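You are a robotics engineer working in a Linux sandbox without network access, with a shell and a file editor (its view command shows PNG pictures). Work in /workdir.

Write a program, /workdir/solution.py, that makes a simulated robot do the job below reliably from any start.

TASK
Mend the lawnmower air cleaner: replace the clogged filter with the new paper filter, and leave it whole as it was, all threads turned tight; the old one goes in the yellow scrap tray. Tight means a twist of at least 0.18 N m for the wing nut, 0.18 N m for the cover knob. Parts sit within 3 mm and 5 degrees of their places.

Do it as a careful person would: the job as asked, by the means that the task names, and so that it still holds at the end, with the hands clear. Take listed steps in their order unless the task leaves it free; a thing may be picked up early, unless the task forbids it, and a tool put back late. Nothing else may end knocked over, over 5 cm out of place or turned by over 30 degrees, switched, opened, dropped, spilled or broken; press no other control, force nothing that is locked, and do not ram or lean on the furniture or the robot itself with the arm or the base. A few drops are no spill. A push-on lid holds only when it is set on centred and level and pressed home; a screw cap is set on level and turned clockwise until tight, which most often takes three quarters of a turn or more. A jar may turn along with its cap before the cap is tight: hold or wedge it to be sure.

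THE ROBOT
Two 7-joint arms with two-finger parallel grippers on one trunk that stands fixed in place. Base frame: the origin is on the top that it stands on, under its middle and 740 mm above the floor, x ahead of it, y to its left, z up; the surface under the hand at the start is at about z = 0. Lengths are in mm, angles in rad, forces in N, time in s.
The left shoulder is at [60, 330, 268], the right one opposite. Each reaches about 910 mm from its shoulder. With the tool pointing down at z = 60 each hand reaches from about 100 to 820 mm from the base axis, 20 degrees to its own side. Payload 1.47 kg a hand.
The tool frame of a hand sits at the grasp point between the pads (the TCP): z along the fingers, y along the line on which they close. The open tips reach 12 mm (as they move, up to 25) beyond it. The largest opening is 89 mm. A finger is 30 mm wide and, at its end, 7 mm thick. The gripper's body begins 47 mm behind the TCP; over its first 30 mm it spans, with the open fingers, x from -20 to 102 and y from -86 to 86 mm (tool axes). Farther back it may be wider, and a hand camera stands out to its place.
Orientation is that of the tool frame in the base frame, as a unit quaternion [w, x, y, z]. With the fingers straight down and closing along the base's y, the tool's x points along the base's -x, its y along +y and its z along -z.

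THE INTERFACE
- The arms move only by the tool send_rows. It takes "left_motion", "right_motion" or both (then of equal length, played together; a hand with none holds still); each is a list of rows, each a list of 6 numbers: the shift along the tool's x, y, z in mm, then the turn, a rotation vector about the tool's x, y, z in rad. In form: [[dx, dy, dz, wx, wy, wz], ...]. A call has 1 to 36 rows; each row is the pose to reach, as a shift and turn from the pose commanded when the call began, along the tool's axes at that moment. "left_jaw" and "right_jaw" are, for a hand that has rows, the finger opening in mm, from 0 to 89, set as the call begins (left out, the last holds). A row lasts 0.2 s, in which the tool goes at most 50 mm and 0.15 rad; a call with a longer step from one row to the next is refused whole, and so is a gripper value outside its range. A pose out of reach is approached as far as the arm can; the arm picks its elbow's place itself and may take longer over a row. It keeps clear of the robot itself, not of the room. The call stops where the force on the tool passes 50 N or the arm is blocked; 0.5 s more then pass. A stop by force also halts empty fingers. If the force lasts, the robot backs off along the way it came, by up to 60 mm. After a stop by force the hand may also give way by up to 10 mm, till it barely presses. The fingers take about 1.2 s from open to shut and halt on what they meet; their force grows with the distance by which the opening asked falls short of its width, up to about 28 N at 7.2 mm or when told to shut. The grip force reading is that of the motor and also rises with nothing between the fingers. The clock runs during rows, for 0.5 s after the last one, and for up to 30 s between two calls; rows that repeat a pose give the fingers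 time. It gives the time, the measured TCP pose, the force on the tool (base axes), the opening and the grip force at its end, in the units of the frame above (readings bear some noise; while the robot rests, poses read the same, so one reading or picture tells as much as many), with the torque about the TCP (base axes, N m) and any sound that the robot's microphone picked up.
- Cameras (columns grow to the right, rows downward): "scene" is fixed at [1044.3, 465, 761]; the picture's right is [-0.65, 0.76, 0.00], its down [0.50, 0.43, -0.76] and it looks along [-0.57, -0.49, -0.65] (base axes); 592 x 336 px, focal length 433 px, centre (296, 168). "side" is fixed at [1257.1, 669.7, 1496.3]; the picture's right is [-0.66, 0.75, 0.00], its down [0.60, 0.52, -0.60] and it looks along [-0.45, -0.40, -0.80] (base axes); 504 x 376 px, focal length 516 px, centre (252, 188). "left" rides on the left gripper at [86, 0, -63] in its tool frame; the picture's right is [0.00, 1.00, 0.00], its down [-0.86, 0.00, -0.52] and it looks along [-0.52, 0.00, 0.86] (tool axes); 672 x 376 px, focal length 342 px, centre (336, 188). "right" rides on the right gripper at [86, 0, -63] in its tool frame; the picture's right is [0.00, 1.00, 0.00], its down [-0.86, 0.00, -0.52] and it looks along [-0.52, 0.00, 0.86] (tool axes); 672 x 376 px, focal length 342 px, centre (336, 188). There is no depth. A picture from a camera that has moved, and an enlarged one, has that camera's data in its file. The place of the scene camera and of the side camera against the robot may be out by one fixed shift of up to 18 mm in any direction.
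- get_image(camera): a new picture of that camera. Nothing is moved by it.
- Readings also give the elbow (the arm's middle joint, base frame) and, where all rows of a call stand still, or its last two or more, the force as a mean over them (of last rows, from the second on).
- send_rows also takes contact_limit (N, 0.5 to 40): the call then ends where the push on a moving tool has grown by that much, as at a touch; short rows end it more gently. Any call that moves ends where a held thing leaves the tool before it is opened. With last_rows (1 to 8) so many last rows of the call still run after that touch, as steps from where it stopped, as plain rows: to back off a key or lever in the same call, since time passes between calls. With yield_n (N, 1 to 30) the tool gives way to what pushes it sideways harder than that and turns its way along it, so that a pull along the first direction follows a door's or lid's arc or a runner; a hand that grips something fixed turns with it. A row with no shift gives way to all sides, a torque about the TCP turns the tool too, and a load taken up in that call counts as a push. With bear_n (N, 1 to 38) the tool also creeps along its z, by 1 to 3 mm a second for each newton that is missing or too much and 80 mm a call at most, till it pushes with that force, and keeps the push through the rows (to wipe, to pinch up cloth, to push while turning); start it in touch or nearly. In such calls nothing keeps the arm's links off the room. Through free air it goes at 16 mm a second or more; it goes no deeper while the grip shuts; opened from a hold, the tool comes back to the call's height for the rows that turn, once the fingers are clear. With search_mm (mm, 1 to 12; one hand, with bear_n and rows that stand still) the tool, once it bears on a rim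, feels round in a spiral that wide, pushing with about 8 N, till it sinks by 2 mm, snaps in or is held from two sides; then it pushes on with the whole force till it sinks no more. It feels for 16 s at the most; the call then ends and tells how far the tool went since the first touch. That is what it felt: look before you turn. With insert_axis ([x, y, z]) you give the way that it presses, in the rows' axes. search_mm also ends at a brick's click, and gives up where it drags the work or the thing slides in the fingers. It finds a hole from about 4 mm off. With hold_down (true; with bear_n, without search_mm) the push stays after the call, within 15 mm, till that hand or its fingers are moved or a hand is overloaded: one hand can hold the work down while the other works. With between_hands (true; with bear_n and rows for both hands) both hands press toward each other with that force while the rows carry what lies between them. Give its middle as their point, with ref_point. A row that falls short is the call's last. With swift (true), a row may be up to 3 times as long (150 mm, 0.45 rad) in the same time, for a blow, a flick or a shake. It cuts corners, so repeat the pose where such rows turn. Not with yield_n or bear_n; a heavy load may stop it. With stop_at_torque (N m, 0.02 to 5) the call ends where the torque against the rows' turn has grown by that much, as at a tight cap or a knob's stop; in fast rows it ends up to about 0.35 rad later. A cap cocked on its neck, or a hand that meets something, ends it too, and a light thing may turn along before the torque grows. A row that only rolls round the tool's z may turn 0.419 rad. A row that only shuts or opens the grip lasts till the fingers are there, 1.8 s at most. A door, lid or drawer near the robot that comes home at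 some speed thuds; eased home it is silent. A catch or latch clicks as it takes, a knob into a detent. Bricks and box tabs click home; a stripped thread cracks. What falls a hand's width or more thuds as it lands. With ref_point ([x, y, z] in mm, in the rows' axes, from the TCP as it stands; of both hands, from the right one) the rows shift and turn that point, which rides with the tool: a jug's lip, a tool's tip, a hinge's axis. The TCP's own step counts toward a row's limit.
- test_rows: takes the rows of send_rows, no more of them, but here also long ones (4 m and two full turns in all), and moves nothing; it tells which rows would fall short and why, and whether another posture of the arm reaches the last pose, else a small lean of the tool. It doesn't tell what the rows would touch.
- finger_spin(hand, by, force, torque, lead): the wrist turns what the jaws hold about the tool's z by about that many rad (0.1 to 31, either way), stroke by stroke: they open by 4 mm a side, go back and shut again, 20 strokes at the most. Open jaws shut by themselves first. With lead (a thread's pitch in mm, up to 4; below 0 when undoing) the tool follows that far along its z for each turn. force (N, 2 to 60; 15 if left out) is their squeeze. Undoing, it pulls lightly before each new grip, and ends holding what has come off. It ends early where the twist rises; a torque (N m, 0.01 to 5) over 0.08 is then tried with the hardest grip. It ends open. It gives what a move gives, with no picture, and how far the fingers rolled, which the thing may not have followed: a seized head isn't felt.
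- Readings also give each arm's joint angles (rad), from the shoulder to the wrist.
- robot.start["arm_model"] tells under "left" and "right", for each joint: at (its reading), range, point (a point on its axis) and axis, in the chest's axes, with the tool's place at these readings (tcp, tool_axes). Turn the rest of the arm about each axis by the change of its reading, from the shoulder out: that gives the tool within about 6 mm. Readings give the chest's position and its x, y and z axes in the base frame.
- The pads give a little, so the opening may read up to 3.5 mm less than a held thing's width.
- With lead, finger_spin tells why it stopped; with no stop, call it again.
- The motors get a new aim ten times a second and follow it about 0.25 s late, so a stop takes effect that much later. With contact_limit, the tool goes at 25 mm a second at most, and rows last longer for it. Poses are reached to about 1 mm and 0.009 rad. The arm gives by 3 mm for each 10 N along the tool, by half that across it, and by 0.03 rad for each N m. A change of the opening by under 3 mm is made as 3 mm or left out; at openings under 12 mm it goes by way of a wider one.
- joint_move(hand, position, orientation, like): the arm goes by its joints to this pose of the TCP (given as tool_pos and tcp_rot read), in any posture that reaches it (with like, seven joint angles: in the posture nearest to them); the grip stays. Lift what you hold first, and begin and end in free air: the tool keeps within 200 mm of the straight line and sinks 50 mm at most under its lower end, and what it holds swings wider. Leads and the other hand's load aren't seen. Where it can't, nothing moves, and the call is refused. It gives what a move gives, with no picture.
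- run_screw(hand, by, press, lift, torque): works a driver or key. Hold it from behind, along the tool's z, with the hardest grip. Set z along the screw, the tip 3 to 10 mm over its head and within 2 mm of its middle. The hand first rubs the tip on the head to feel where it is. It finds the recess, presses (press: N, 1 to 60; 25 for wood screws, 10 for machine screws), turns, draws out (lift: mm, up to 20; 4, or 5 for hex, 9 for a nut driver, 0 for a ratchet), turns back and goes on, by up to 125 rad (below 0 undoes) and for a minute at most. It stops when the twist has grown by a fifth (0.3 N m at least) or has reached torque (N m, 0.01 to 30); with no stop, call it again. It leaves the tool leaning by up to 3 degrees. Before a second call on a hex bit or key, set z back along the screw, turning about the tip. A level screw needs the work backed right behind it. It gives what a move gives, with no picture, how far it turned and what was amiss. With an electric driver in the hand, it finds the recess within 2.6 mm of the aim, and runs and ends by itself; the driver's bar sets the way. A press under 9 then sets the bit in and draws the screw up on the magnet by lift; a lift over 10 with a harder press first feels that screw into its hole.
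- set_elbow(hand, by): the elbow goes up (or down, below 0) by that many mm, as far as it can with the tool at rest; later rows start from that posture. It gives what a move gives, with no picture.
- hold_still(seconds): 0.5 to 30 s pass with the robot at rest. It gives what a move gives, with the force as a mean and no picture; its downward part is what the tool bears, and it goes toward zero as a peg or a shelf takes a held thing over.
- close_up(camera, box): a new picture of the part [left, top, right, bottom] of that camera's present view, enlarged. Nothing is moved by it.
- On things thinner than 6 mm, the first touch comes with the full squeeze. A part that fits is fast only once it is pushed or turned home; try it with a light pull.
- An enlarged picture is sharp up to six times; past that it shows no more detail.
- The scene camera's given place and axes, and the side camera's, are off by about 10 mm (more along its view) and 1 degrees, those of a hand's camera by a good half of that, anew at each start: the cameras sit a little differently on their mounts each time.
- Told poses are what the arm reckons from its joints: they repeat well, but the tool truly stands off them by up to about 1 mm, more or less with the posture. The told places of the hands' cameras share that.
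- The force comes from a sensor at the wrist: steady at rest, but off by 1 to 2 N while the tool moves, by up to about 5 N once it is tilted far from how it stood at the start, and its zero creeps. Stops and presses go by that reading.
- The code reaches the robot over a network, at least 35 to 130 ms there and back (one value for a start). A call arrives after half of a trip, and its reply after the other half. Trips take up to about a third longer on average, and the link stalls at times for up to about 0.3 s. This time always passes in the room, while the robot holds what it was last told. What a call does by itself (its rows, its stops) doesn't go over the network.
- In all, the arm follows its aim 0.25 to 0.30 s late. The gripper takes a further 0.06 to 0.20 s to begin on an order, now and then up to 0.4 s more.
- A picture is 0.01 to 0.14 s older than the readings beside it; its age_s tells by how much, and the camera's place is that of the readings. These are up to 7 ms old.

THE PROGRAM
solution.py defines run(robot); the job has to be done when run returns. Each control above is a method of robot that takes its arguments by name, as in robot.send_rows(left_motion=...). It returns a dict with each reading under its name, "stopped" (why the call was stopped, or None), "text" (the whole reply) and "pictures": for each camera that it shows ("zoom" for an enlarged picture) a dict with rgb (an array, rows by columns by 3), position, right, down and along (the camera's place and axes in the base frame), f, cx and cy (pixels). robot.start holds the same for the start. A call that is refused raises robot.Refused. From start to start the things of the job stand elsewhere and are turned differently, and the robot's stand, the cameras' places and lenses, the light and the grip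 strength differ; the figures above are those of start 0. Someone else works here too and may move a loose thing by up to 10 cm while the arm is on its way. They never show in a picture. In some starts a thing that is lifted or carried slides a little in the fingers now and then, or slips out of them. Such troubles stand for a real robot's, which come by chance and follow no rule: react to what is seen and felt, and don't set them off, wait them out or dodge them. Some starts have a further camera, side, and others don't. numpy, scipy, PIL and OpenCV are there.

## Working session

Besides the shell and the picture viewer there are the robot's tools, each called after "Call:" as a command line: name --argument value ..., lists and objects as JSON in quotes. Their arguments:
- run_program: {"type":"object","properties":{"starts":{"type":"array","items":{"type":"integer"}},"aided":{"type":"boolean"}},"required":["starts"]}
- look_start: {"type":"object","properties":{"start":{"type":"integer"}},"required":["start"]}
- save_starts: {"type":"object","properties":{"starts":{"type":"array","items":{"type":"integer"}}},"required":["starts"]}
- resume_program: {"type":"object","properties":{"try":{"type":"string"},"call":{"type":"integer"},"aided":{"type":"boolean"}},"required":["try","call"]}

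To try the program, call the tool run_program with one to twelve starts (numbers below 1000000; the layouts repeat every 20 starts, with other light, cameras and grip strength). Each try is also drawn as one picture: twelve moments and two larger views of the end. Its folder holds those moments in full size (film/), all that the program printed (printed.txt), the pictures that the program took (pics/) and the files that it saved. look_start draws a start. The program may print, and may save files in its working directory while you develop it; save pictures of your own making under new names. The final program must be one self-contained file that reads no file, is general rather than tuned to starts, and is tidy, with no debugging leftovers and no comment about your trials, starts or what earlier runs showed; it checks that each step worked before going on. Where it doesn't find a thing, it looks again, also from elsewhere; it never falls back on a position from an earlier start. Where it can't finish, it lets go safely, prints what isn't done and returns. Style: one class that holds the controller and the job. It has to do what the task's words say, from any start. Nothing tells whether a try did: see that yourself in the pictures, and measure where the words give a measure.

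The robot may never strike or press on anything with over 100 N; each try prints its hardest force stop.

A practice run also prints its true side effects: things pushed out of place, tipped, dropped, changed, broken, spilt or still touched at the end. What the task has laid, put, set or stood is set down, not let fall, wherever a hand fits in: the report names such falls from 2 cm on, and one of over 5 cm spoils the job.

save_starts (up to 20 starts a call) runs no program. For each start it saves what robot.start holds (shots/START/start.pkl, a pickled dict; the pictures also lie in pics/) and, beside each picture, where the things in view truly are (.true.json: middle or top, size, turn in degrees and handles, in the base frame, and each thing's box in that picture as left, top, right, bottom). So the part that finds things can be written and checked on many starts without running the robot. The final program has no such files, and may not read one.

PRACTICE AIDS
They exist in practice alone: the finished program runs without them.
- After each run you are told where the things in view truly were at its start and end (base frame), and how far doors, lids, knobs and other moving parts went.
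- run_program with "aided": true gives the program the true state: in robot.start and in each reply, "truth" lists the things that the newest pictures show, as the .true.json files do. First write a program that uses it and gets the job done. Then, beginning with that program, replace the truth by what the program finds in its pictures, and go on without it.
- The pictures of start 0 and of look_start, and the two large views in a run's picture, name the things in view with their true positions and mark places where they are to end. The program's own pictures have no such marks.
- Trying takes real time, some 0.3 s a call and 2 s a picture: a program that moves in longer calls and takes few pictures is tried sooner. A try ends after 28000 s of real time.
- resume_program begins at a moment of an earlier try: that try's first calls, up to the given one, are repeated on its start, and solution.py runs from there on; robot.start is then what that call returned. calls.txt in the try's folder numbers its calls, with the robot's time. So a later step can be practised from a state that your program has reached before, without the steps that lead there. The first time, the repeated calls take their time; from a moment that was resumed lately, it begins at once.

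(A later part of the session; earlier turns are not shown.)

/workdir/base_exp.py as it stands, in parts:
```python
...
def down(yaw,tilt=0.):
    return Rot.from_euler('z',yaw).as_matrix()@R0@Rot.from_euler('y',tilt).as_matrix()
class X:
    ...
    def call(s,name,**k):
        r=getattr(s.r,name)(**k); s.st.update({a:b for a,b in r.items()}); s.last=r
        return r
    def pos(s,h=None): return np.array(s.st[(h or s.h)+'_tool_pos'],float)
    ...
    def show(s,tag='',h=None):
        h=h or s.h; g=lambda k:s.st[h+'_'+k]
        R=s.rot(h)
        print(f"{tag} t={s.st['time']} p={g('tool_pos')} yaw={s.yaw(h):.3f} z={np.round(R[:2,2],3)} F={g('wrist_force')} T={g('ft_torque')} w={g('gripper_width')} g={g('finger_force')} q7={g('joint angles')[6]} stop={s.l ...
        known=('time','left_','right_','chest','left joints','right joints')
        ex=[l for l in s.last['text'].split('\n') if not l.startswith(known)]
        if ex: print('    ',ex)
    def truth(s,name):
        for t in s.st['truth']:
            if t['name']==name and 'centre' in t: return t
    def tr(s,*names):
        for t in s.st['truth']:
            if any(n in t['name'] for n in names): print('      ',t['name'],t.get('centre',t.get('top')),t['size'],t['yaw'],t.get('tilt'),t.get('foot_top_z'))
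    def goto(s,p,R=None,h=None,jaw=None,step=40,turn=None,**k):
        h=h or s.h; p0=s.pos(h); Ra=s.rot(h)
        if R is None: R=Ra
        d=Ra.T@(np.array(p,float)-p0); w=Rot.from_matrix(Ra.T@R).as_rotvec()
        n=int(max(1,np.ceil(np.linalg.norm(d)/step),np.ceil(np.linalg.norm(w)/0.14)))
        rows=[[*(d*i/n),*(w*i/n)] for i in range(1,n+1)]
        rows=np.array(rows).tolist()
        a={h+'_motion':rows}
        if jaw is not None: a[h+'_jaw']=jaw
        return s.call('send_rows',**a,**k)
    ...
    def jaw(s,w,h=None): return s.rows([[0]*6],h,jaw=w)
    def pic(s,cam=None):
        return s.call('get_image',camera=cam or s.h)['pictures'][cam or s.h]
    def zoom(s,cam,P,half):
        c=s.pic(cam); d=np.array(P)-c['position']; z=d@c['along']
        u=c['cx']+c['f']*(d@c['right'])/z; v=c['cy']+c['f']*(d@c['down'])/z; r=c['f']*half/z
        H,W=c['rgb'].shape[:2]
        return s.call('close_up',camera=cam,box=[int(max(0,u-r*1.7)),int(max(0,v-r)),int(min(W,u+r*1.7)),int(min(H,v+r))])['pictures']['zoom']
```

Call:
run_program --starts '[1]' --aided true

```text
start 1: the program ran to its end; ended at 59 s after 29 calls; force stops 0; side effects: none; picture: runs/004_start1/film.png
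truly, at the start (base frame, mm): mower carburettor middle [357.0, 60.0, 84.0], turned -88.0 degrees; paper filter middle [386.0, -177.0, 26.0], turned -145.0 degrees; air filter cover middle [357.0, 60.0, 113.0], turned -88.0 degrees; cover knob middle [357.0, 60.0, 163.0], turned -88.0 degrees; yellow scrap tray top [458.0, 270.0, 4.0], turned -90.0 degrees
truly, at the end (base frame, mm): mower carburettor middle [357.0, 60.0, 84.0], turned -88.0 degrees; paper filter middle [386.0, -177.0, 26.0], turned -145.0 degrees; air filter cover middle [357.0, 60.0, 113.0], turned -88.0 degrees; cover knob middle [357.0, 60.0, 164.0], turned -71.0 degrees; yellow scrap tray top [458.0, 270.0, 4.0], turned -90.0 degrees; yellow scrap tray middle [458.0, 270.0, 18.0], turned -90.0 degrees; pliers middle [148.0, 250.0, 8.0], turned -92.0 degrees; leaflet middle [698.0, 137.0, 133.0], turned -87.0 degrees
F=[0.6, -0.1, 0.3] T=[0.03, 0.08, -0.01] w=49.7 g=0.1 q7=-1.204 stop=None
grip t=18.6 p=[356.3, 60.0, 178.6] yaw=-0.999 z=[-0.001  0.007] F=[-2.6, -0.3, 2.0] T=[-0.24, 0.36, -0.03] w=33.9 g=28.0 q7=-1.206 stop=None
turn t=19.7 p=[356.3, 60.0, 178.6] yaw=-0.904 z=[-0.005  0.004] F=[-2.3, 0.5, 0.3] T=[0.08, 0.03, -0.21] w=33.9 g=27.5 q7=-1.302 stop=None
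       mower carburettor [357.0, 60.0, 84.0] [190.0, 140.0, 168.0] -88.0 0 [0.0, 168.0]
       cover knob [357.0, 60.0, 164.0] [34.0, 34.0, 19.0] -83.0 0 [154.0, 173.0]
turn t=20.7 p=[356.3, 60.0, 178.6] yaw=-0.806 z=[-0.005  0.004] F=[-2.7, 0.0, 1.2] T=[-0.1, 0.37, -0.13] w=33.9 g=27.7 q7=-1.4 stop=None
       mower carburettor [357.0, 60.0, 84.0] [190.0, 140.0, 168.0] -88.0 0 [0.0, 168.0]
       cover knob [357.0, 60.0, 164.0] [34.0, 34.0, 19.0] -77.0 0 [154.0, 173.0]
turn t=21.7 p=[356.3, 60.0, 178.8] yaw=-0.705 z=[-0.007  0.005] F=[-3.5, -0.6, 2.9] T=[-0.22, 0.35, 0.0] w=33.9 g=27.5 q7=-1.501 stop=None
       mower carburettor [357.0, 60.0, 84.0] [190.0, 140.0, 168.0] -88.0 0 [0.0, 168.0]
       cover knob [357.0, 60.0, 164.0] [34.0, 34.0, 19.0] -72.0 0 [154.0, 173.0]
turn t=22.7 p=[356.3, 60.0, 178.8] yaw=-0.597 z=[-0.008  0.002] F=[-2.4, 1.5, 0.4] T=[-0.21, 0.12, -0.05] w=33.9 g=27.9 q7=-1.606 stop=None
       mower carburettor [357.0, 60.0, 84.0] [190.0, 140.0, 168.0] -88.0 0 [0.0, 168.0]
       cover knob [357.0, 60.0, 164.0] [34.0, 34.0, 19.0] -66.0 0 [154.0, 173.0]
turn t=23.7 p=[356.2, 60.0, 178.8] yaw=-0.501 z=[-0.006  0.001] F=[-2.3, 1.3, 0.8] T=[-0.2, 0.27, -0.03] w=33.9 g=28.1 q7=-1.698 stop=None
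       mower carburettor [357.0, 60.0, 84.0] [190.0, 140.0, 168.0] -88.0 0 [0.0, 168.0]
       cover knob [357.0, 60.0, 164.0] [34.0, 34.0, 19.0] -60.0 0 [154.0, 173.0]
turn t=24.7 p=[356.2, 59.9, 178.9] yaw=-0.399 z=[-0.008 -0.   ] F=[-2.4, 1.3, 1.0] T=[-0.23, 0.14, -0.03] w=33.9 g=27.8 q7=-1.801 stop=None
       mower carburettor [357.0, 60.0, 84.0] [190.0, 140.0, 168.0] -88.0 0 [0.0, 168.0]
       cover knob [357.0, 60.0, 164.0] [34.0, 34.0, 19.0] -54.0 0 [154.0, 173.0]
spin t=58.7 p=[357.1, 59.9, 179.4] yaw=-0.681 z=[-0.015 -0.001] F=[0.5, 0.1, 0.4] T=[-0.01, 0.07, 0.0] w=50.8 g=0.1 q7=-1.513 stop=None
     ['fingers rolled: -6.004', 'strokes: 3']
       mower carburettor [357.0, 60.0, 84.0] [190.0, 140.0, 168.0] -88.0 0 [0.0, 168.0]
       air filter cover [357.0, 60.0, 113.0] [77.0, 77.0, 82.0] -88.0 0 [72.0, 154.0]
       cover knob [357.0, 60.0, 164.0] [34.0, 34.0, 19.0] -71.0 0 [155.0, 174.0]
```

```bash
cd /workdir; cat > mont.py <<'E'
import sys,glob
from PIL import Image
def mont(fs,out='v.png',cols=2,scale=1.0):
    ims=[Image.open(f).convert('RGB') for f in fs]
    w=int(max(i.size[0] for i in ims)*scale); h=int(max(i.size[1] for i in ims)*scale)
    rows=(len(ims)+cols-1)//cols
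    m=Image.new('RGB',(cols*w,rows*h))
    for i,im in enumerate(ims): m.paste(im.resize((int(im.size[0]*scale),int(im.size[1]*scale)),Image.LANCZOS),((i%cols)*w,(i//cols)*h))
    m.save(out)
if __name__=='__main__':
    run=sorted(glob.glob(f'runs/{sys.argv[1]}*'))[-1]; cols=int(sys.argv[2]); sc=float(sys.argv[3])
    fs=[]
    for p in sys.argv[4:]: fs+=sorted(glob.glob(f'{run}/{p}' if '/' in p else f'{run}/pics/{p}*.png'))
    print([f.split('/')[-1] for f in fs]); mont(fs,cols=cols,scale=sc)
E
head -14 runs/004*/printed.txt; ls runs/004*/pics | grep png | tr '\n' ' '; python3 mont.py 004 2 1 001 002 005 007
```

```text
left away t=2.0 p=[300.0, 400.0, 399.5] yaw=0.002 z=[-0.002 -0.   ] F=[0.2, -0.1, -0.4] T=[0.01, 0.03, 0.0] w=88.9 g=0.0 q7=-2.634 stop=None
above t=4.2 p=[357.0, 60.4, 300.3] yaw=-0.999 z=[ 0.002 -0.001] F=[0.2, 0.0, 0.0] T=[0.01, 0.02, 0.0] w=88.9 g=0.0 q7=-1.213 stop=None
above t=5.2 p=[357.2, 60.1, 230.2] yaw=-0.999 z=[ 0.002 -0.001] F=[0.3, 0.3, 0.5] T=[-0.04, 0.04, 0.0] w=88.9 g=0.0 q7=-1.211 stop=None
above t=6.0 p=[357.0, 59.9, 230.2] yaw=-0.999 z=[0. 0.] F=[0.4, 0.2, 0.4] T=[-0.03, 0.05, 0.0] w=88.9 g=0.1 q7=-1.211 stop=None
above t=6.8 p=[357.1, 60.0, 229.1] yaw=-1.006 z=[ 0.002 -0.001] F=[-0.2, 0.3, 0.3] T=[-0.04, -0.03, 0.0] w=88.9 g=0.1 q7=-1.203 stop=None
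jaw 60 t=8.2 p=[357.3, 59.9, 229.6] yaw=-1.006 z=[0. 0.] F=[0.0, 0.4, 0.2] T=[-0.05, 0.0, 0.0] w=59.8 g=0.0 q7=-1.204 stop=None
jaw 45 t=9.4 p=[357.3, 59.9, 229.5] yaw=-1.006 z=[0. 0.] F=[0.0, 0.3, 0.3] T=[-0.04, -0.01, 0.0] w=44.8 g=0.1 q7=-1.204 stop=None
jaw 30 t=10.6 p=[357.3, 59.9, 229.5] yaw=-1.006 z=[0. 0.] F=[0.0, 0.3, 0.2] T=[-0.04, 0.0, 0.0] w=30.1 g=0.0 q7=-1.204 stop=None
jaw 10 t=11.8 p=[357.3, 59.9, 229.5] yaw=-1.006 z=[0. 0.] F=[0.0, 0.3, 0.3] T=[-0.05, -0.01, 0.0] w=10.1 g=0.1 q7=-1.204 stop=None
jaw 0 t=13.0 p=[357.3, 59.9, 229.5] yaw=-1.006 z=[0. 0.] F=[0.0, 0.4, 0.3] T=[-0.05, 0.0, 0.0] w=0.0 g=22.4 q7=-1.204 stop=None
jaw 50 t=14.6 p=[357.3, 60.0, 229.5] yaw=-1.006 z=[0. 0.] F=[0.0, 0.3, 0.3] T=[-0.04, -0.01, 0.0] w=49.7 g=0.0 q7=-1.204 stop=None
down t=16.4 p=[356.6, 59.8, 177.4] yaw=-0.999 z=[-0.001 -0.002] F=[0.3, 0.2, 0.4] T=[-0.02, 0.05, 0.0] w=49.7 g=0.0 q7=-1.201 stop=None
down t=17.2 p=[356.8, 60.5, 178.8] yaw=-0.999 z=[0.002 0.008] F=[0.6, -0.1, 0.3] T=[0.03, 0.08, -0.01] w=49.7 g=0.1 q7=-1.204 stop=None
grip t=18.6 p=[356.3, 60.0, 178.6] yaw=-0.999 z=[-0.001  0.007] F=[-2.6, -0.3, 2.0] T=[-0.24, 0.36, -0.03] w=33.9 g=28.0 q7=-1.206 stop=None
000_left.png 000_right.png 000_scene.png 000_side.png 007_right.png 018_right.png 019_scene.png 020_zoom.png 022_right.png 023_scene.png 024_zoom.png 034_right.png ['007_right.png']
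```

View /workdir/v.png

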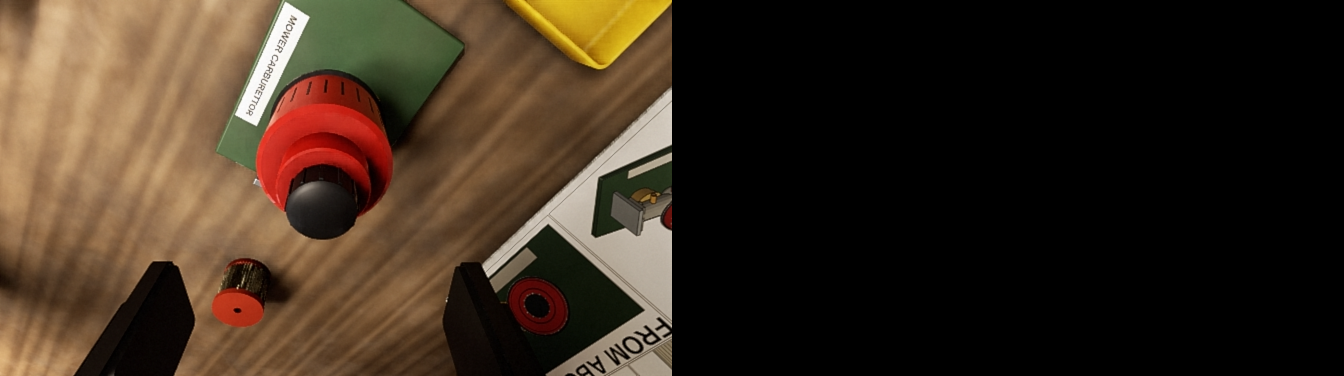

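```bash
cd /workdir; cat > e2.py <<'E'
def run(robot):
    x=X(robot)
    c=np.array([357,60,163.])
    x.goto([300,400,400],down(0),'left')
    Y=-2.0
    x.goto([c[0],c[1],300],down(Y)); 
    x.goto([c[0],c[1],230],down(Y),jaw=50)
    x.goto([c[0],c[1],178],down(Y),step=10); x.show('down')
    for i in range(3):
        r=x.call('finger_spin',hand='right',by=-20,force=25,lead=-1.0); x.show('spin'); x.pic(); x.tr('knob')
        if x.st['right_finger_force']>5: break
    x.zoom('scene',[c[0],c[1],170],80)
    x.goto(x.pos()+[0,0,25],step=5); x.show('lift'); x.pic(); x.tr('knob')
    x.zoom('scene',[c[0],c[1],170],80)
    P=np.array([250,-100,0.])
    x.goto(P+[0,0,220]); x.goto(P+[0,0,35]); x.pic(); x.tr('knob')
    x.goto(P+[0,0,0],contact_limit=4); x.show('set'); x.pic(); x.tr('knob')
    x.jaw(50); x.goto(P+[0,0,80]); x.pic(); x.tr('knob'); x.goto(P+[0,0,230])
    x.goto([c[0],c[1],230],down(Y),jaw=70); x.pic()
    x.zoom('right',[c[0],c[1],160],40)
    x.goto([c[0],c[1],158],down(Y),step=10); x.show('down')
    x.jaw(0); x.show('grip'); x.pic(); x.tr('cover')
    x.goto([c[0],c[1],280],down(Y),step=10); x.show('lift'); x.pic(); x.tr('cover','wing','filter')
    x.zoom('scene',[c[0],c[1],170],100)
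    P=np.array([220,-200,0.])
    x.goto(P+[0,0,280]); x.goto(P+[0,0,100]); x.pic(); x.tr('cover')
    x.goto(P+[0,0,60],contact_limit=4); x.show('set'); x.pic(); x.tr('cover')
    x.jaw(70); x.goto(P+[0,0,150]); x.pic(); x.tr('cover'); x.goto(P+[0,0,230])
    x.goto([c[0],c[1],200],down(Y),jaw=70); x.pic(); x.tr('')
    x.zoom('right',[c[0],c[1],140],40); x.zoom('scene',[c[0],c[1],120],70)
E
cat base_exp.py e2.py > solution.py
```

```text
(no output)
```

Call:
run_program --starts '[1]' --aided true

```text
start 1: the program ran to its end; ended at 232 s after 51 calls; force stops 0; side effects: none; picture: runs/005_start1/film.png
truly, at the start (base frame, mm): mower carburettor middle [357.0, 60.0, 84.0], turned -88.0 degrees; paper filter middle [386.0, -177.0, 26.0], turned -145.0 degrees; air filter cover middle [357.0, 60.0, 113.0], turned -88.0 degrees; cover knob middle [357.0, 60.0, 163.0], turned -88.0 degrees; yellow scrap tray top [458.0, 270.0, 4.0], turned -90.0 degrees
truly, at the end (base frame, mm): mower carburettor middle [357.0, 60.0, 84.0], turned -88.0 degrees; paper filter middle [386.0, -177.0, 26.0], turned -145.0 degrees; air filter cover middle [356.0, 61.0, 113.0], turned -88.0 degrees; cover knob middle [250.0, -99.0, 10.0], turned 88.0 degrees; yellow scrap tray top [458.0, 270.0, 4.0], turned -90.0 degrees; yellow scrap tray middle [458.0, 270.0, 18.0], turned -90.0 degrees; pliers middle [148.0, 250.0, 8.0], turned -92.0 degrees
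0 [0.0, 19.0]
down t=220.2 p=[279.0, -54.2, 230.4] yaw=2.055 z=[0.013 0.002] F=[0.4, -0.2, 0.1] T=[0.03, 0.05, 0.01] w=69.6 g=0.0 q7=-3.065 stop=None
     ['right hand out of reach, approached as far as the arm can: row 1 (row 1: joint 2, 7 at its end (1 is at the shoulder); short by 10.0 mm and 0.14 rad)']
grip t=222.0 p=[279.0, -54.2, 230.4] yaw=2.055 z=[0.012 0.004] F=[0.5, -0.1, 0.1] T=[0.03, 0.07, 0.01] w=0.0 g=19.8 q7=-3.065 stop=None
       air filter cover [356.0, 61.0, 113.0] [77.0, 77.0, 82.0] -88.0 0 [72.0, 154.0]
       cover knob [250.0, -99.0, 10.0] [34.0, 34.0, 19.0] 88.0 0 [0.0, 19.0]
lift t=222.8 p=[278.3, -54.2, 231.4] yaw=2.055 z=[0.012 0.004] F=[0.3, -0.2, 0.5] T=[0.04, 0.03, 0.01] w=0.0 g=20.4 q7=-3.056 stop=None
     ['right hand out of reach, approached as far as the arm can: row 1 (row 1: joint 2, 7 at its end (1 is at the shoulder); short by 9.0 mm and 0.14 rad)']
       paper filter [386.0, -177.0, 26.0] [56.0, 56.0, 52.0] -145.0 0 [0.0, 52.0]
       air filter cover [356.0, 61.0, 113.0] [77.0, 77.0, 82.0] -88.0 0 [72.0, 154.0]
       cover knob [250.0, -99.0, 10.0] [34.0, 34.0, 19.0] 88.0 0 [0.0, 19.0]
       air filter cover [356.0, 61.0, 113.0] [77.0, 77.0, 82.0] -88.0 0 [72.0, 154.0]
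       cover knob [250.0, -99.0, 10.0] [34.0, 34.0, 19.0] 88.0 0 [0.0, 19.0]
set t=226.6 p=[218.8, -199.0, 207.6] yaw=2.055 z=[ 0.011 -0.002] F=[0.7, 0.0, 0.3] T=[0.01, 0.09, 0.01] w=0.0 g=20.0 q7=-3.06 stop=None
     ['right hand out of reach, approached as far as the arm can: row 1 (row 1: joint 2, 7 at its end (1 is at the shoulder); short by 35.0 mm and 0.0 rad)']
       air filter cover [356.0, 61.0, 113.0] [77.0, 77.0, 82.0] -88.0 0 [72.0, 154.0]
       cover knob [250.0, -99.0, 10.0] [34.0, 34.0, 19.0] 88.0 0 [0.0, 19.0]
       air filter cover [356.0, 61.0, 113.0] [77.0, 77.0, 82.0] -88.0 0 [72.0, 154.0]
       cover knob [250.0, -99.0, 10.0] [34.0, 34.0, 19.0] 88.0 0 [0.0, 19.0]
       mower carburettor [357.0, 60.0, 84.0] [190.0, 140.0, 168.0] -88.0 0 [0.0, 168.0]
       paper filter [386.0, -177.0, 26.0] [56.0, 56.0, 52.0] -145.0 0 [0.0, 52.0]
       air filter cover [356.0, 61.0, 113.0] [77.0, 77.0, 82.0] -88.0 0 [72.0, 154.0]
       cover knob [250.0, -99.0, 10.0] [34.0, 34.0, 19.0] 88.0 0 [0.0, 19.0]
       yellow scrap tray [458.0, 270.0, 4.0] [136.0, 96.0] -90.0 None None
       yellow scrap tray [458.0, 270.0, 18.0] [150.0, 110.0, 35.0] -90.0 0 [0.0, 35.0]
       pliers [148.0, 250.0, 8.0] [173.0, 40.0, 16.0] -92.0 1 [-2.0, 17.0]
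```

```bash
cd /workdir; head -22 runs/005*/printed.txt; cat runs/005*/calls.txt | tr '\n' ';'; ls runs/005*/pics | grep png | tr '\n' ' '; python3 mont.py 005 3 0.8 '00[1-9]' '01' '02[0-6]'
```

```text
down t=8.3 p=[357.3, 60.2, 177.7] yaw=-2.000 z=[0.002 0.001] F=[0.4, 0.2, 0.3] T=[-0.04, 0.07, 0.0] w=50.0 g=0.1 q7=-0.194 stop=None
spin t=79.5 p=[356.3, 59.7, 180.3] yaw=0.454 z=[-0.002 -0.   ] F=[0.5, 0.3, 0.3] T=[-0.04, 0.07, 0.0] w=50.8 g=0.0 q7=-2.609 stop=None
     ['fingers rolled: -15.01', 'strokes: 6']
       cover knob [357.0, 60.0, 165.0] [34.0, 34.0, 19.0] 51.0 0 [156.0, 175.0]
spin t=144.3 p=[356.3, 59.6, 182.7] yaw=1.151 z=[ 0.011 -0.01 ] F=[0.4, -0.1, 0.4] T=[0.02, 0.05, 0.0] w=50.8 g=0.0 q7=-3.07 stop=None
     ['fingers rolled: -13.265', 'strokes: 5']
       cover knob [357.0, 60.0, 167.0] [34.0, 34.0, 19.0] 90.0 0 [158.0, 177.0]
spin t=206.9 p=[356.4, 59.4, 189.7] yaw=1.165 z=[0.013 0.002] F=[0.4, 0.1, 0.1] T=[-0.01, 0.07, 0.01] w=33.6 g=28.0 q7=-3.004 stop=it has come off its thread and is still held
     ['fingers rolled: -12.566', 'strokes: 5', 'stopped: it has come off its thread and is still held']
       cover knob [357.0, 60.0, 174.0] [34.0, 34.0, 19.0] 88.0 2 [164.0, 184.0]
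lift t=208.7 p=[355.8, 59.0, 214.4] yaw=1.165 z=[0.016 0.001] F=[0.3, 0.2, -0.1] T=[-0.02, 0.05, 0.01] w=33.6 g=28.0 q7=-2.923 stop=None
       cover knob [356.0, 60.0, 199.0] [34.0, 34.0, 19.0] 88.0 2 [189.0, 209.0]
       cover knob [251.0, -99.0, 19.0] [34.0, 34.0, 19.0] 88.0 2 [9.0, 29.0]
set t=213.4 p=[249.4, -100.0, 25.4] yaw=1.165 z=[0.013 0.002] F=[0.3, -0.1, -0.2] T=[0.03, 0.04, 0.01] w=33.6 g=27.8 q7=-2.597 stop=stopped in row 1 (right hand): the force on the tool changed by as much as was asked; the commanded pose now lies on the row's line, as far along as the tool got
     ["stopped in row 1 (right hand): the force on the tool changed by as much as was asked; the commanded pose now lies on the row's line, as far along as the tool got"]
       cover knob [250.0, -99.0, 10.0] [34.0, 34.0, 19.0] 88.0 1 [0.0, 20.0]
       cover knob [250.0, -99.0, 10.0] [34.0, 34.0, 19.0] 88.0 0 [0.0, 19.0]
down t=220.2 p=[279.0, -54.2, 230.4] yaw=2.055 z=[0.013 0.002] F=[0.4, -0.2, 0.1] T=[0.03, 0.05, 0.01] w=69.6 g=0.0 q7=-3.065 stop=None
     ['right hand out of reach, approached as far as the arm can: row 1 (row 1: joint 2, 7 at its end (1 is at the shoulder); short by 10.0 mm and 0.14 rad)']
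grip t=222.0 p=[279.0, -54.2, 230.4] yaw=2.055 z=[0.012 0.004] F=[0.5, -0.1, 0.1] T=[0.03, 0.07, 0.01] w=0.0 g=19.8 q7=-3.065 stop=None
       air filter cover [356.0, 61.0, 113.0] [77.0, 77.0, 82.0] -88.0 0 [72.0, 154.0]
       cover knob [250.0, -99.0, 10.0] [34.0, 34.0, 19.0] 88.0 0 [0.0, 19.0]
1 2.0 s send_rows;2 5.6 s send_rows;3 6.5 s send_rows;4 8.3 s send_rows;5 79.5 s finger_spin;6 79.5 s get_image;7 144.3 s finger_spin;8 144.3 s get_image;9 206.9 s finger_spin;10 206.9 s get_image;11 207.0 s get_image;12 207.1 s close_up;13 208.7 s send_rows;14 208.7 s get_image;15 208.8 s get_image;16 208.8 s close_up;17 210.4 s send_rows;18 212.0 s send_rows;19 212.1 s get_image;20 213.4 s send_rows;21 213.4 s get_image;22 214.7 s send_rows;23 215.6 s send_rows;24 215.7 s get_image;25 217.1 s send_rows;26 219.2 s send_rows;27 219.2 s get_image;28 219.3 s get_image;29 219.4 s close_up;30 220.2 s send_rows;31 222.0 s send_rows;32 222.0 s get_image;33 222.8 s send_rows;34 222.9 s get_image;35 222.9 s get_image;36 223.0 s close_up;37 224.6 s send_rows;38 225.8 s send_rows;39 225.8 s get_image;40 226.6 s send_rows;41 226.7 s get_image;42 228.7 s send_rows;43 229.5 s send_rows;44 229.5 s get_image;45 230.3 s send_rows;46 231.3 s send_rows;47 231.4 s get_image;48 231.4 s get_image;49 231.5 s close_up;50 231.6 s get_image;51 231.7 s close_up;000_left.png 000_right.png 000_scene.png 000_side.png 008_right.png 011_right.png 014_right.png 015_scene.png 016_zoom.png 018_right.png 019_scene.png 020_zoom.png 023_right.png 025_right.png 028_right.png 031_right.png 032_right.png 033_zoom.png 037_right.png 039_right.png 040_scene.png 041_zoom.png 044_right.png 046_right.png 049_right.png 052_right.png 053_right.png 054_zoom.png 055_scene.png 056_zoom.png ['008_right.png', '011_right.png', '014_right.png',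 '015_scene.png', '016_zoom.png', '018_right.png', '019_scene.png', '020_zoom.png', '023_right.png', '025_right.png']
```

View /workdir/v.png

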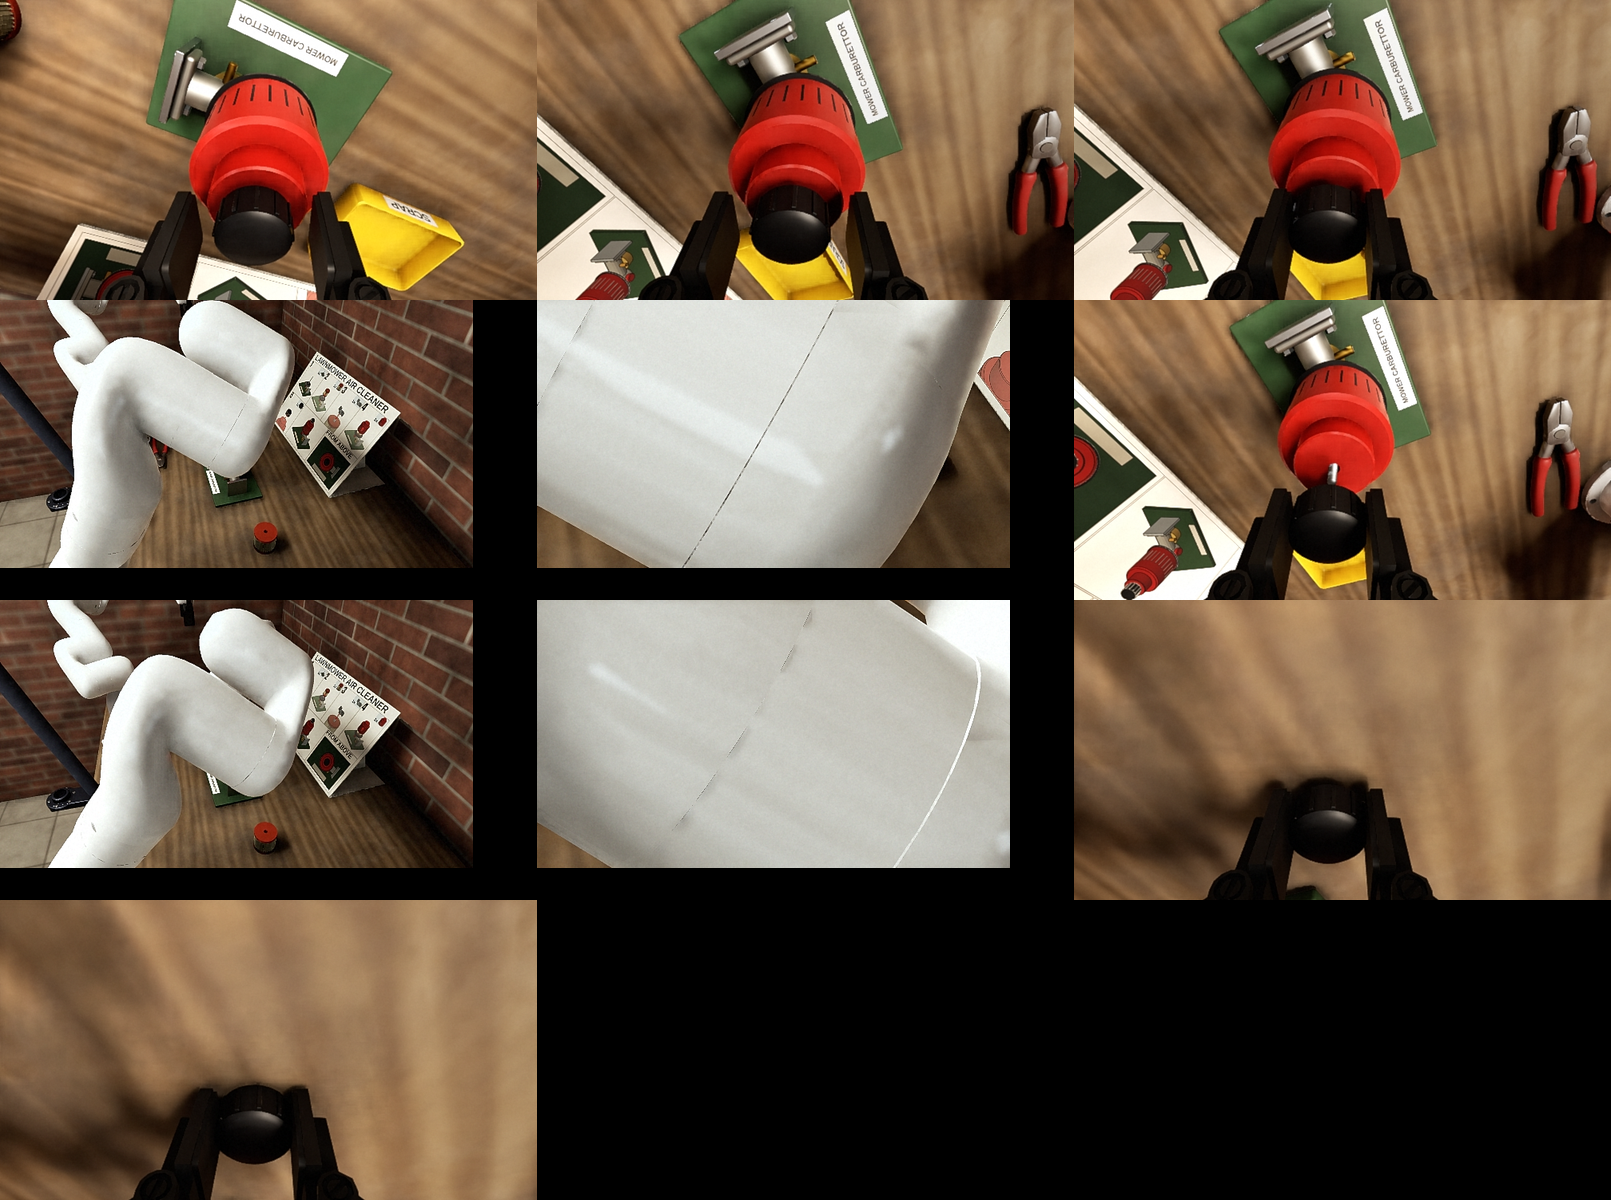

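```bash
cd /workdir; python3 - <<'E'
s=open('base_exp.py').read()
s=s.replace("""        n=int(max(1,np.ceil(np.linalg.norm(d)/step),np.ceil(np.linalg.norm(w)/0.14)))
        rows=[[*(d*i/n),*(w*i/n)] for i in range(1,n+1)]
""","""        q7=s.st[h+'_joint angles'][6]*(1 if h=='right' else -1)
        if abs(w[2])>1 and abs(q7+w[2])>3.2:
            s.rows([[0,0,0,0,0,-np.sign(w[2])*0.4*i] for i in range(1,9)],h)
            return s.goto(p,R,h,jaw,step,**k)
        n=int(max(1,np.ceil(np.linalg.norm(d)/step),np.ceil(np.linalg.norm(w)/0.14)))
        rows=[[*(d*i/n),*(w*i/n)] for i in range(1,n+1)]
""")
open('base_exp.py','w').write(s)
E
cat > e3.py <<'E'
def run(robot):
    x=X(robot)
    c=np.array([356.6,60,163.]); Y=-2.0
    x.call('joint_move',hand='right',position=[c[0],c[1],260],orientation=list(np.roll(Rot.from_matrix(down(Y)).as_quat(),1)),like=[0.9,0,0,1.2,0,1.2,-0.2]); x.show('jm'); print(x.st['right_joint angles'])
    x.goto([c[0],c[1],230],down(Y),jaw=70); x.pic()
    x.zoom('right',[c[0],c[1],160],30)
    x.goto([c[0],c[1],158],down(Y),step=10); x.show('down')
    x.jaw(0); x.show('grip'); x.pic(); x.tr('cover')
    x.goto([c[0],c[1],280],down(Y),step=10); x.show('lift'); x.pic(); x.tr('cover','wing','filter')
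    x.zoom('side',[c[0],c[1],170],100)
    x.call('hold_still',seconds=1); print(x.st['right_mean force'])
    P=np.array([520,-100,0.])
    x.goto(P+[0,0,280]); x.goto(P+[0,0,100]); x.pic(); x.tr('cover')
    x.goto(P+[0,0,60],contact_limit=4); x.show('set'); x.pic(); x.tr('cover')
    x.jaw(70); x.goto(P+[0,0,150]); x.pic(); x.tr('cover'); x.goto(P+[0,0,230])
    x.goto([c[0],c[1],200],down(Y),jaw=70); x.pic(); x.tr('')
    x.zoom('right',[c[0],c[1],140],35); x.zoom('scene',[c[0],c[1],120],70)
    x.goto([c[0],c[1]-0,200],down(Y+1.5),jaw=70)
    x.zoom('right',[c[0],c[1],140],35)
E
cat base_exp.py e3.py > solution.py
```

```text
(no output)
```

Call:
resume_program --try "runs/005_start1" --call 25 --aided true

```text
start 1: the program ran to its end; ended at 245 s after 31 calls; force stops 0; side effects: none; picture: runs/006_start1/film.png
truly, at the start (base frame, mm): mower carburettor middle [357.0, 60.0, 84.0], turned -88.0 degrees; paper filter middle [386.0, -177.0, 26.0], turned -145.0 degrees; air filter cover middle [357.0, 60.0, 113.0], turned -88.0 degrees; cover knob middle [357.0, 60.0, 163.0], turned -88.0 degrees; yellow scrap tray top [458.0, 270.0, 4.0], turned -90.0 degrees
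truly, at the end (base frame, mm): mower carburettor middle [357.0, 60.0, 84.0], turned -88.0 degrees; paper filter middle [386.0, -177.0, 26.0], turned -145.0 degrees; air filter cover middle [520.0, -99.0, 41.0], turned -88.0 degrees; wing nut middle [357.0, 60.0, 137.0], turned -88.0 degrees; cover knob middle [250.0, -99.0, 10.0], turned 88.0 degrees; clogged filter middle [357.0, 60.0, 104.0], turned -88.0 degrees; yellow scrap tray top [458.0, 270.0, 4.0], turned -90.0 degrees; yellow scrap tray middle [458.0, 270.0, 18.0], turned -90.0 degrees; pliers middle [148.0, 250.0, 8.0], turned -92.0 degrees; leaflet middle [698.0, 137.0, 133.0], turned -87.0 degrees
.001 -0.003] F=[0.8, -0.3, 0.4] T=[0.05, 0.11, 0.0] w=47.6 g=27.2 q7=-0.187 stop=None
       air filter cover [356.0, 61.0, 113.0] [77.0, 77.0, 82.0] -88.0 0 [72.0, 154.0]
       cover knob [250.0, -99.0, 10.0] [34.0, 34.0, 19.0] 88.0 0 [0.0, 19.0]
lift t=230.0 p=[356.7, 59.8, 280.9] yaw=-2.000 z=[-0.001 -0.003] F=[0.1, -0.2, -0.3] T=[0.03, 0.02, 0.0] w=47.6 g=27.6 q7=-0.213 stop=None
       paper filter [386.0, -177.0, 26.0] [56.0, 56.0, 52.0] -145.0 0 [0.0, 52.0]
       air filter cover [357.0, 60.0, 236.0] [77.0, 77.0, 82.0] -88.0 0 [195.0, 277.0]
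       cover knob [250.0, -99.0, 10.0] [34.0, 34.0, 19.0] 88.0 0 [0.0, 19.0]
       clogged filter [357.0, 60.0, 104.0] [56.0, 56.0, 52.0] -88.0 0 [78.0, 130.0]
[0.18, -0.16, -0.26]
       air filter cover [520.0, -99.0, 55.0] [77.0, 77.0, 82.0] -88.0 0 [14.0, 96.0]
       cover knob [250.0, -99.0, 10.0] [34.0, 34.0, 19.0] 88.0 0 [0.0, 19.0]
set t=236.8 p=[519.9, -99.6, 85.5] yaw=-2.000 z=[-0.001 -0.003] F=[0.3, -0.5, 0.9] T=[0.05, 0.05, 0.01] w=47.6 g=27.3 q7=-0.658 stop=stopped in row 1 (right hand): the force on the tool changed by as much as was asked; the commanded pose now lies on the row's line, as far along as the tool got
     ["stopped in row 1 (right hand): the force on the tool changed by as much as was asked; the commanded pose now lies on the row's line, as far along as the tool got"]
       air filter cover [520.0, -99.0, 41.0] [77.0, 77.0, 82.0] -88.0 0 [0.0, 82.0]
       cover knob [250.0, -99.0, 10.0] [34.0, 34.0, 19.0] 88.0 0 [0.0, 19.0]
       air filter cover [520.0, -99.0, 41.0] [77.0, 77.0, 82.0] -88.0 0 [0.0, 82.0]
       cover knob [250.0, -99.0, 10.0] [34.0, 34.0, 19.0] 88.0 0 [0.0, 19.0]
       mower carburettor [357.0, 60.0, 84.0] [190.0, 140.0, 168.0] -88.0 0 [0.0, 168.0]
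       paper filter [386.0, -177.0, 26.0] [56.0, 56.0, 52.0] -145.0 0 [0.0, 52.0]
       air filter cover [520.0, -99.0, 41.0] [77.0, 77.0, 82.0] -88.0 0 [0.0, 82.0]
       wing nut [357.0, 60.0, 137.0] [34.0, 16.0, 14.0] -88.0 0 [130.0, 144.0]
       cover knob [250.0, -99.0, 10.0] [34.0, 34.0, 19.0] 88.0 0 [0.0, 19.0]
       clogged filter [357.0, 60.0, 104.0] [56.0, 56.0, 52.0] -88.0 0 [78.0, 130.0]
       yellow scrap tray [458.0, 270.0, 4.0] [136.0, 96.0] -90.0 None None
       yellow scrap tray [458.0, 270.0, 18.0] [150.0, 110.0, 35.0] -90.0 0 [0.0, 35.0]
       pliers [148.0, 250.0, 8.0] [173.0, 40.0, 16.0] -92.0 1 [-2.0, 17.0]
       leaflet [698.0, 137.0, 133.0] [420.0, 193.0, 265.0] -87.0 0 [0.0, 265.0]
```

```bash
cd /workdir; head -5 runs/006*/printed.txt;  cat runs/006*/calls.txt | tail -32| tr '\n' ';'; ls runs/006*/pics | grep png | tr '\n' ' '
```

```text
jm t=221.1 p=[356.7, 59.9, 260.2] yaw=-2.000 z=[0.002 0.001] F=[0.0, 0.0, 0.4] T=[0.01, 0.0, 0.01] w=49.7 g=0.1 q7=-0.211 stop=None
[0.691, 0.049, 0.236, 1.894, -0.014, 1.201, -0.211]
down t=224.8 p=[356.4, 60.2, 158.2] yaw=-2.000 z=[ 0.001 -0.002] F=[0.6, 0.2, 0.5] T=[-0.01, 0.09, 0.01] w=69.6 g=0.0 q7=-0.185 stop=None
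grip t=226.8 p=[356.2, 60.2, 157.7] yaw=-2.000 z=[-0.001 -0.003] F=[0.8, -0.3, 0.4] T=[0.05, 0.11, 0.0] w=47.6 g=27.2 q7=-0.187 stop=None
       air filter cover [356.0, 61.0, 113.0] [77.0, 77.0, 82.0] -88.0 0 [72.0, 154.0]
25 217.1 s send_rows;26 221.1 s joint_move;27 222.4 s send_rows;28 222.5 s get_image;29 222.6 s get_image;30 222.6 s close_up;31 224.8 s send_rows;32 226.8 s send_rows;33 226.8 s get_image;34 230.0 s send_rows;35 230.1 s get_image;36 230.1 s get_image;37 230.3 s close_up;38 231.9 s hold_still;39 233.7 s send_rows;40 235.3 s send_rows;41 235.3 s get_image;42 236.8 s send_rows;43 236.9 s get_image;44 238.1 s send_rows;45 239.1 s send_rows;46 239.1 s get_image;47 240.2 s send_rows;48 242.0 s send_rows;49 242.1 s get_image;50 242.1 s get_image;51 242.2 s close_up;52 242.2 s get_image;53 242.3 s close_up;54 245.1 s send_rows;55 245.1 s get_image;56 245.2 s close_up;034_right.png 035_right.png 036_zoom.png 039_right.png 041_right.png 042_side.png 043_zoom.png 048_right.png 050_right.png 053_right.png 056_right.png 057_right.png 058_zoom.png 059_scene.png 060_zoom.png 062_right.png 063_zoom.png 
```

```bash
cd /workdir; python3 mont.py 006 3 0.9 036 039 041 053 056 058 060 063 048
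```

```text
['036_zoom.png', '039_right.png', '041_right.png', '053_right.png', '056_right.png', '058_zoom.png', '060_zoom.png', '063_zoom.png', '048_right.png']
```

View /workdir/v.png

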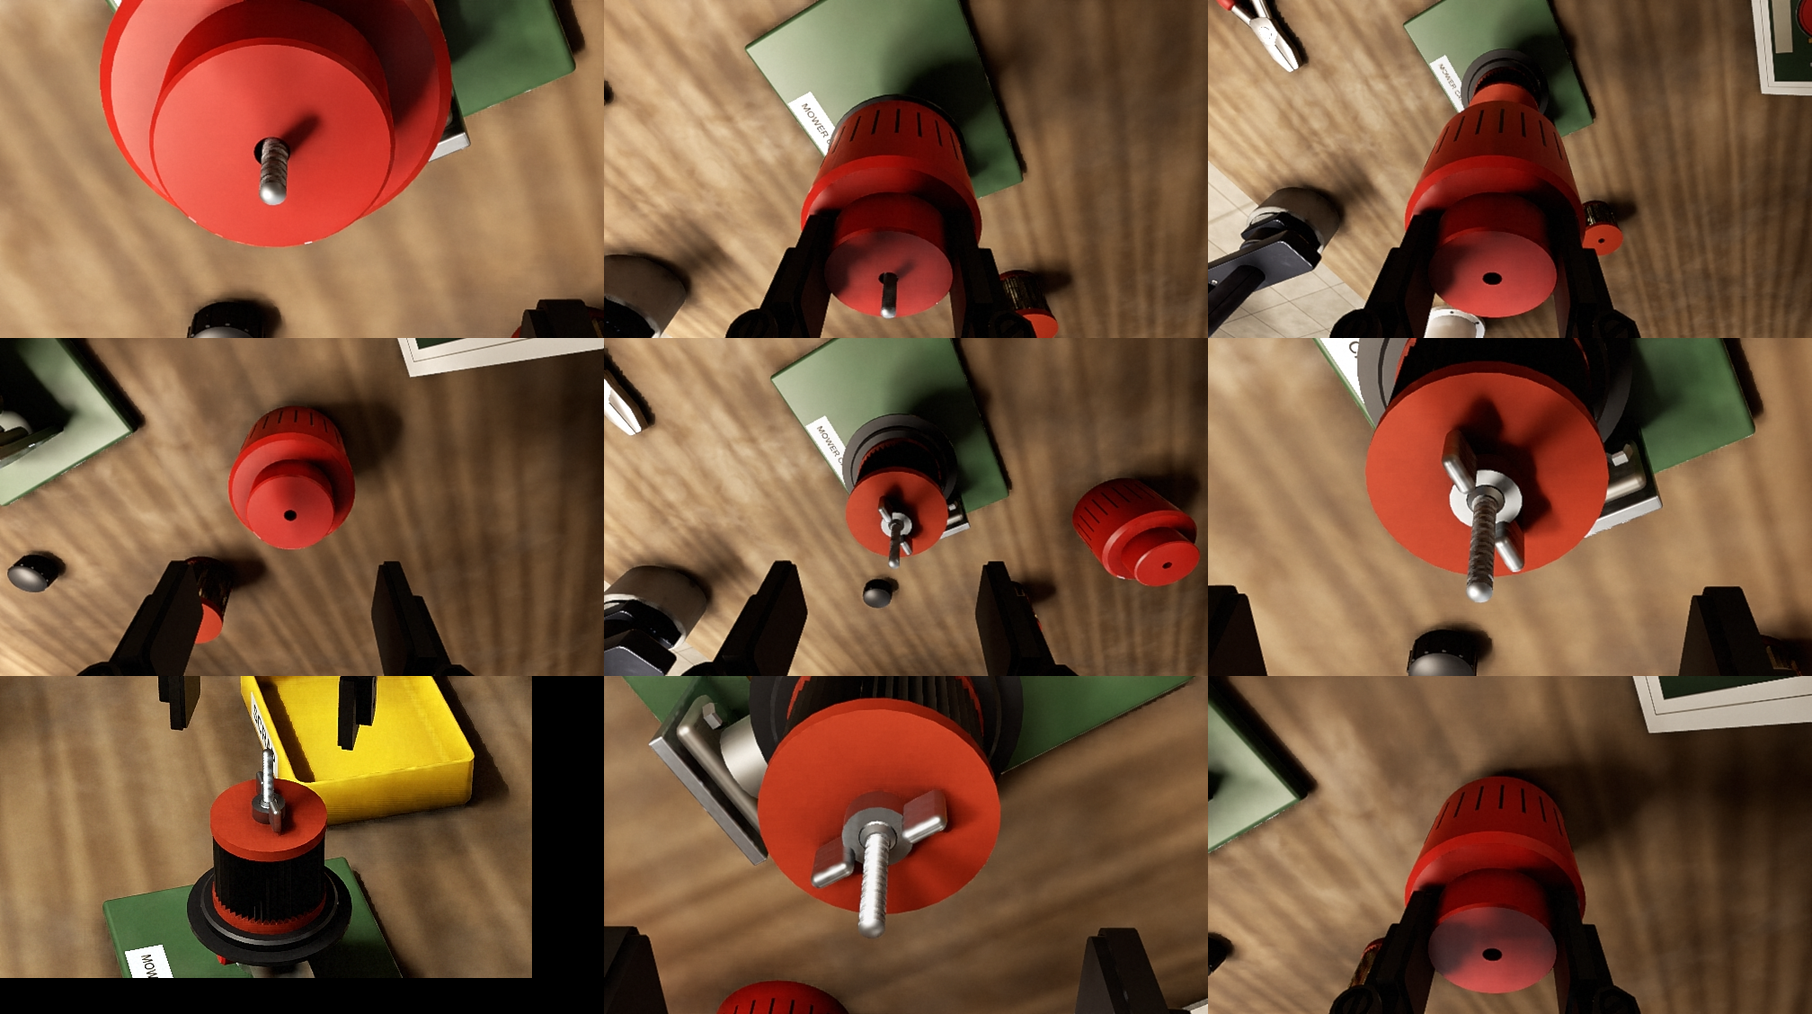

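```bash
cd /workdir; cat > e4.py <<'E'
def run(robot):
    x=X(robot)
    c=np.array([356.6,60,163.]); Y=np.radians(-178)
    x.goto([c[0],c[1],200],down(-2.0),jaw=48)
    x.goto([c[0],c[1],200],down(Y))
    z=156.5
    for k in range(20):
        x.goto([c[0],c[1],z],down(Y),step=10)
        x.rows([[0]*6]*2,jaw=0); 
        if k<2: x.show('grip'); x.pic()
        f0=x.st['right_wrist_force']
        x.rows([[0,0,-0.625*i/8,0,0,-np.pi*i/8] for i in range(1,9)]); f1=x.st['right_wrist_force']; t1=x.st['right_ft_torque']; p1=x.pos()
        x.rows([[0,0,-2,0,0,0]]*3); f2=x.st['right_mean force']; p2=x.pos()
        t=x.truth('wing nut')
        print(k,x.st['time'],'w',x.st['right_gripper_width'],f0,f1,t1,f2,p1,p2,t and (t['centre'],t['yaw'],t['tilt']))
        if f2[2]>-1.0:
            x.rows([[0,0,-3,0,0,0]]*3); x.show('more')
            if x.st['right_mean force'][2]>-1.5: break
            x.rows([[0,0,3,0,0,0]])
        x.rows([[0,0,2,0,0,0]])
        x.jaw(48)
        x.rows([[0,0,0,0,0,np.pi*i/8] for i in range(1,9)])
        z+=0.625
    x.pic(); x.tr('wing')
    x.goto(x.pos()+[0,0,45],step=5); x.show('lift'); x.pic(); x.tr('wing')
    x.zoom('right',x.pos()-[0,0,25],25)
E
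cat base_exp.py e4.py > solution.py
```

```text
(no output)
```

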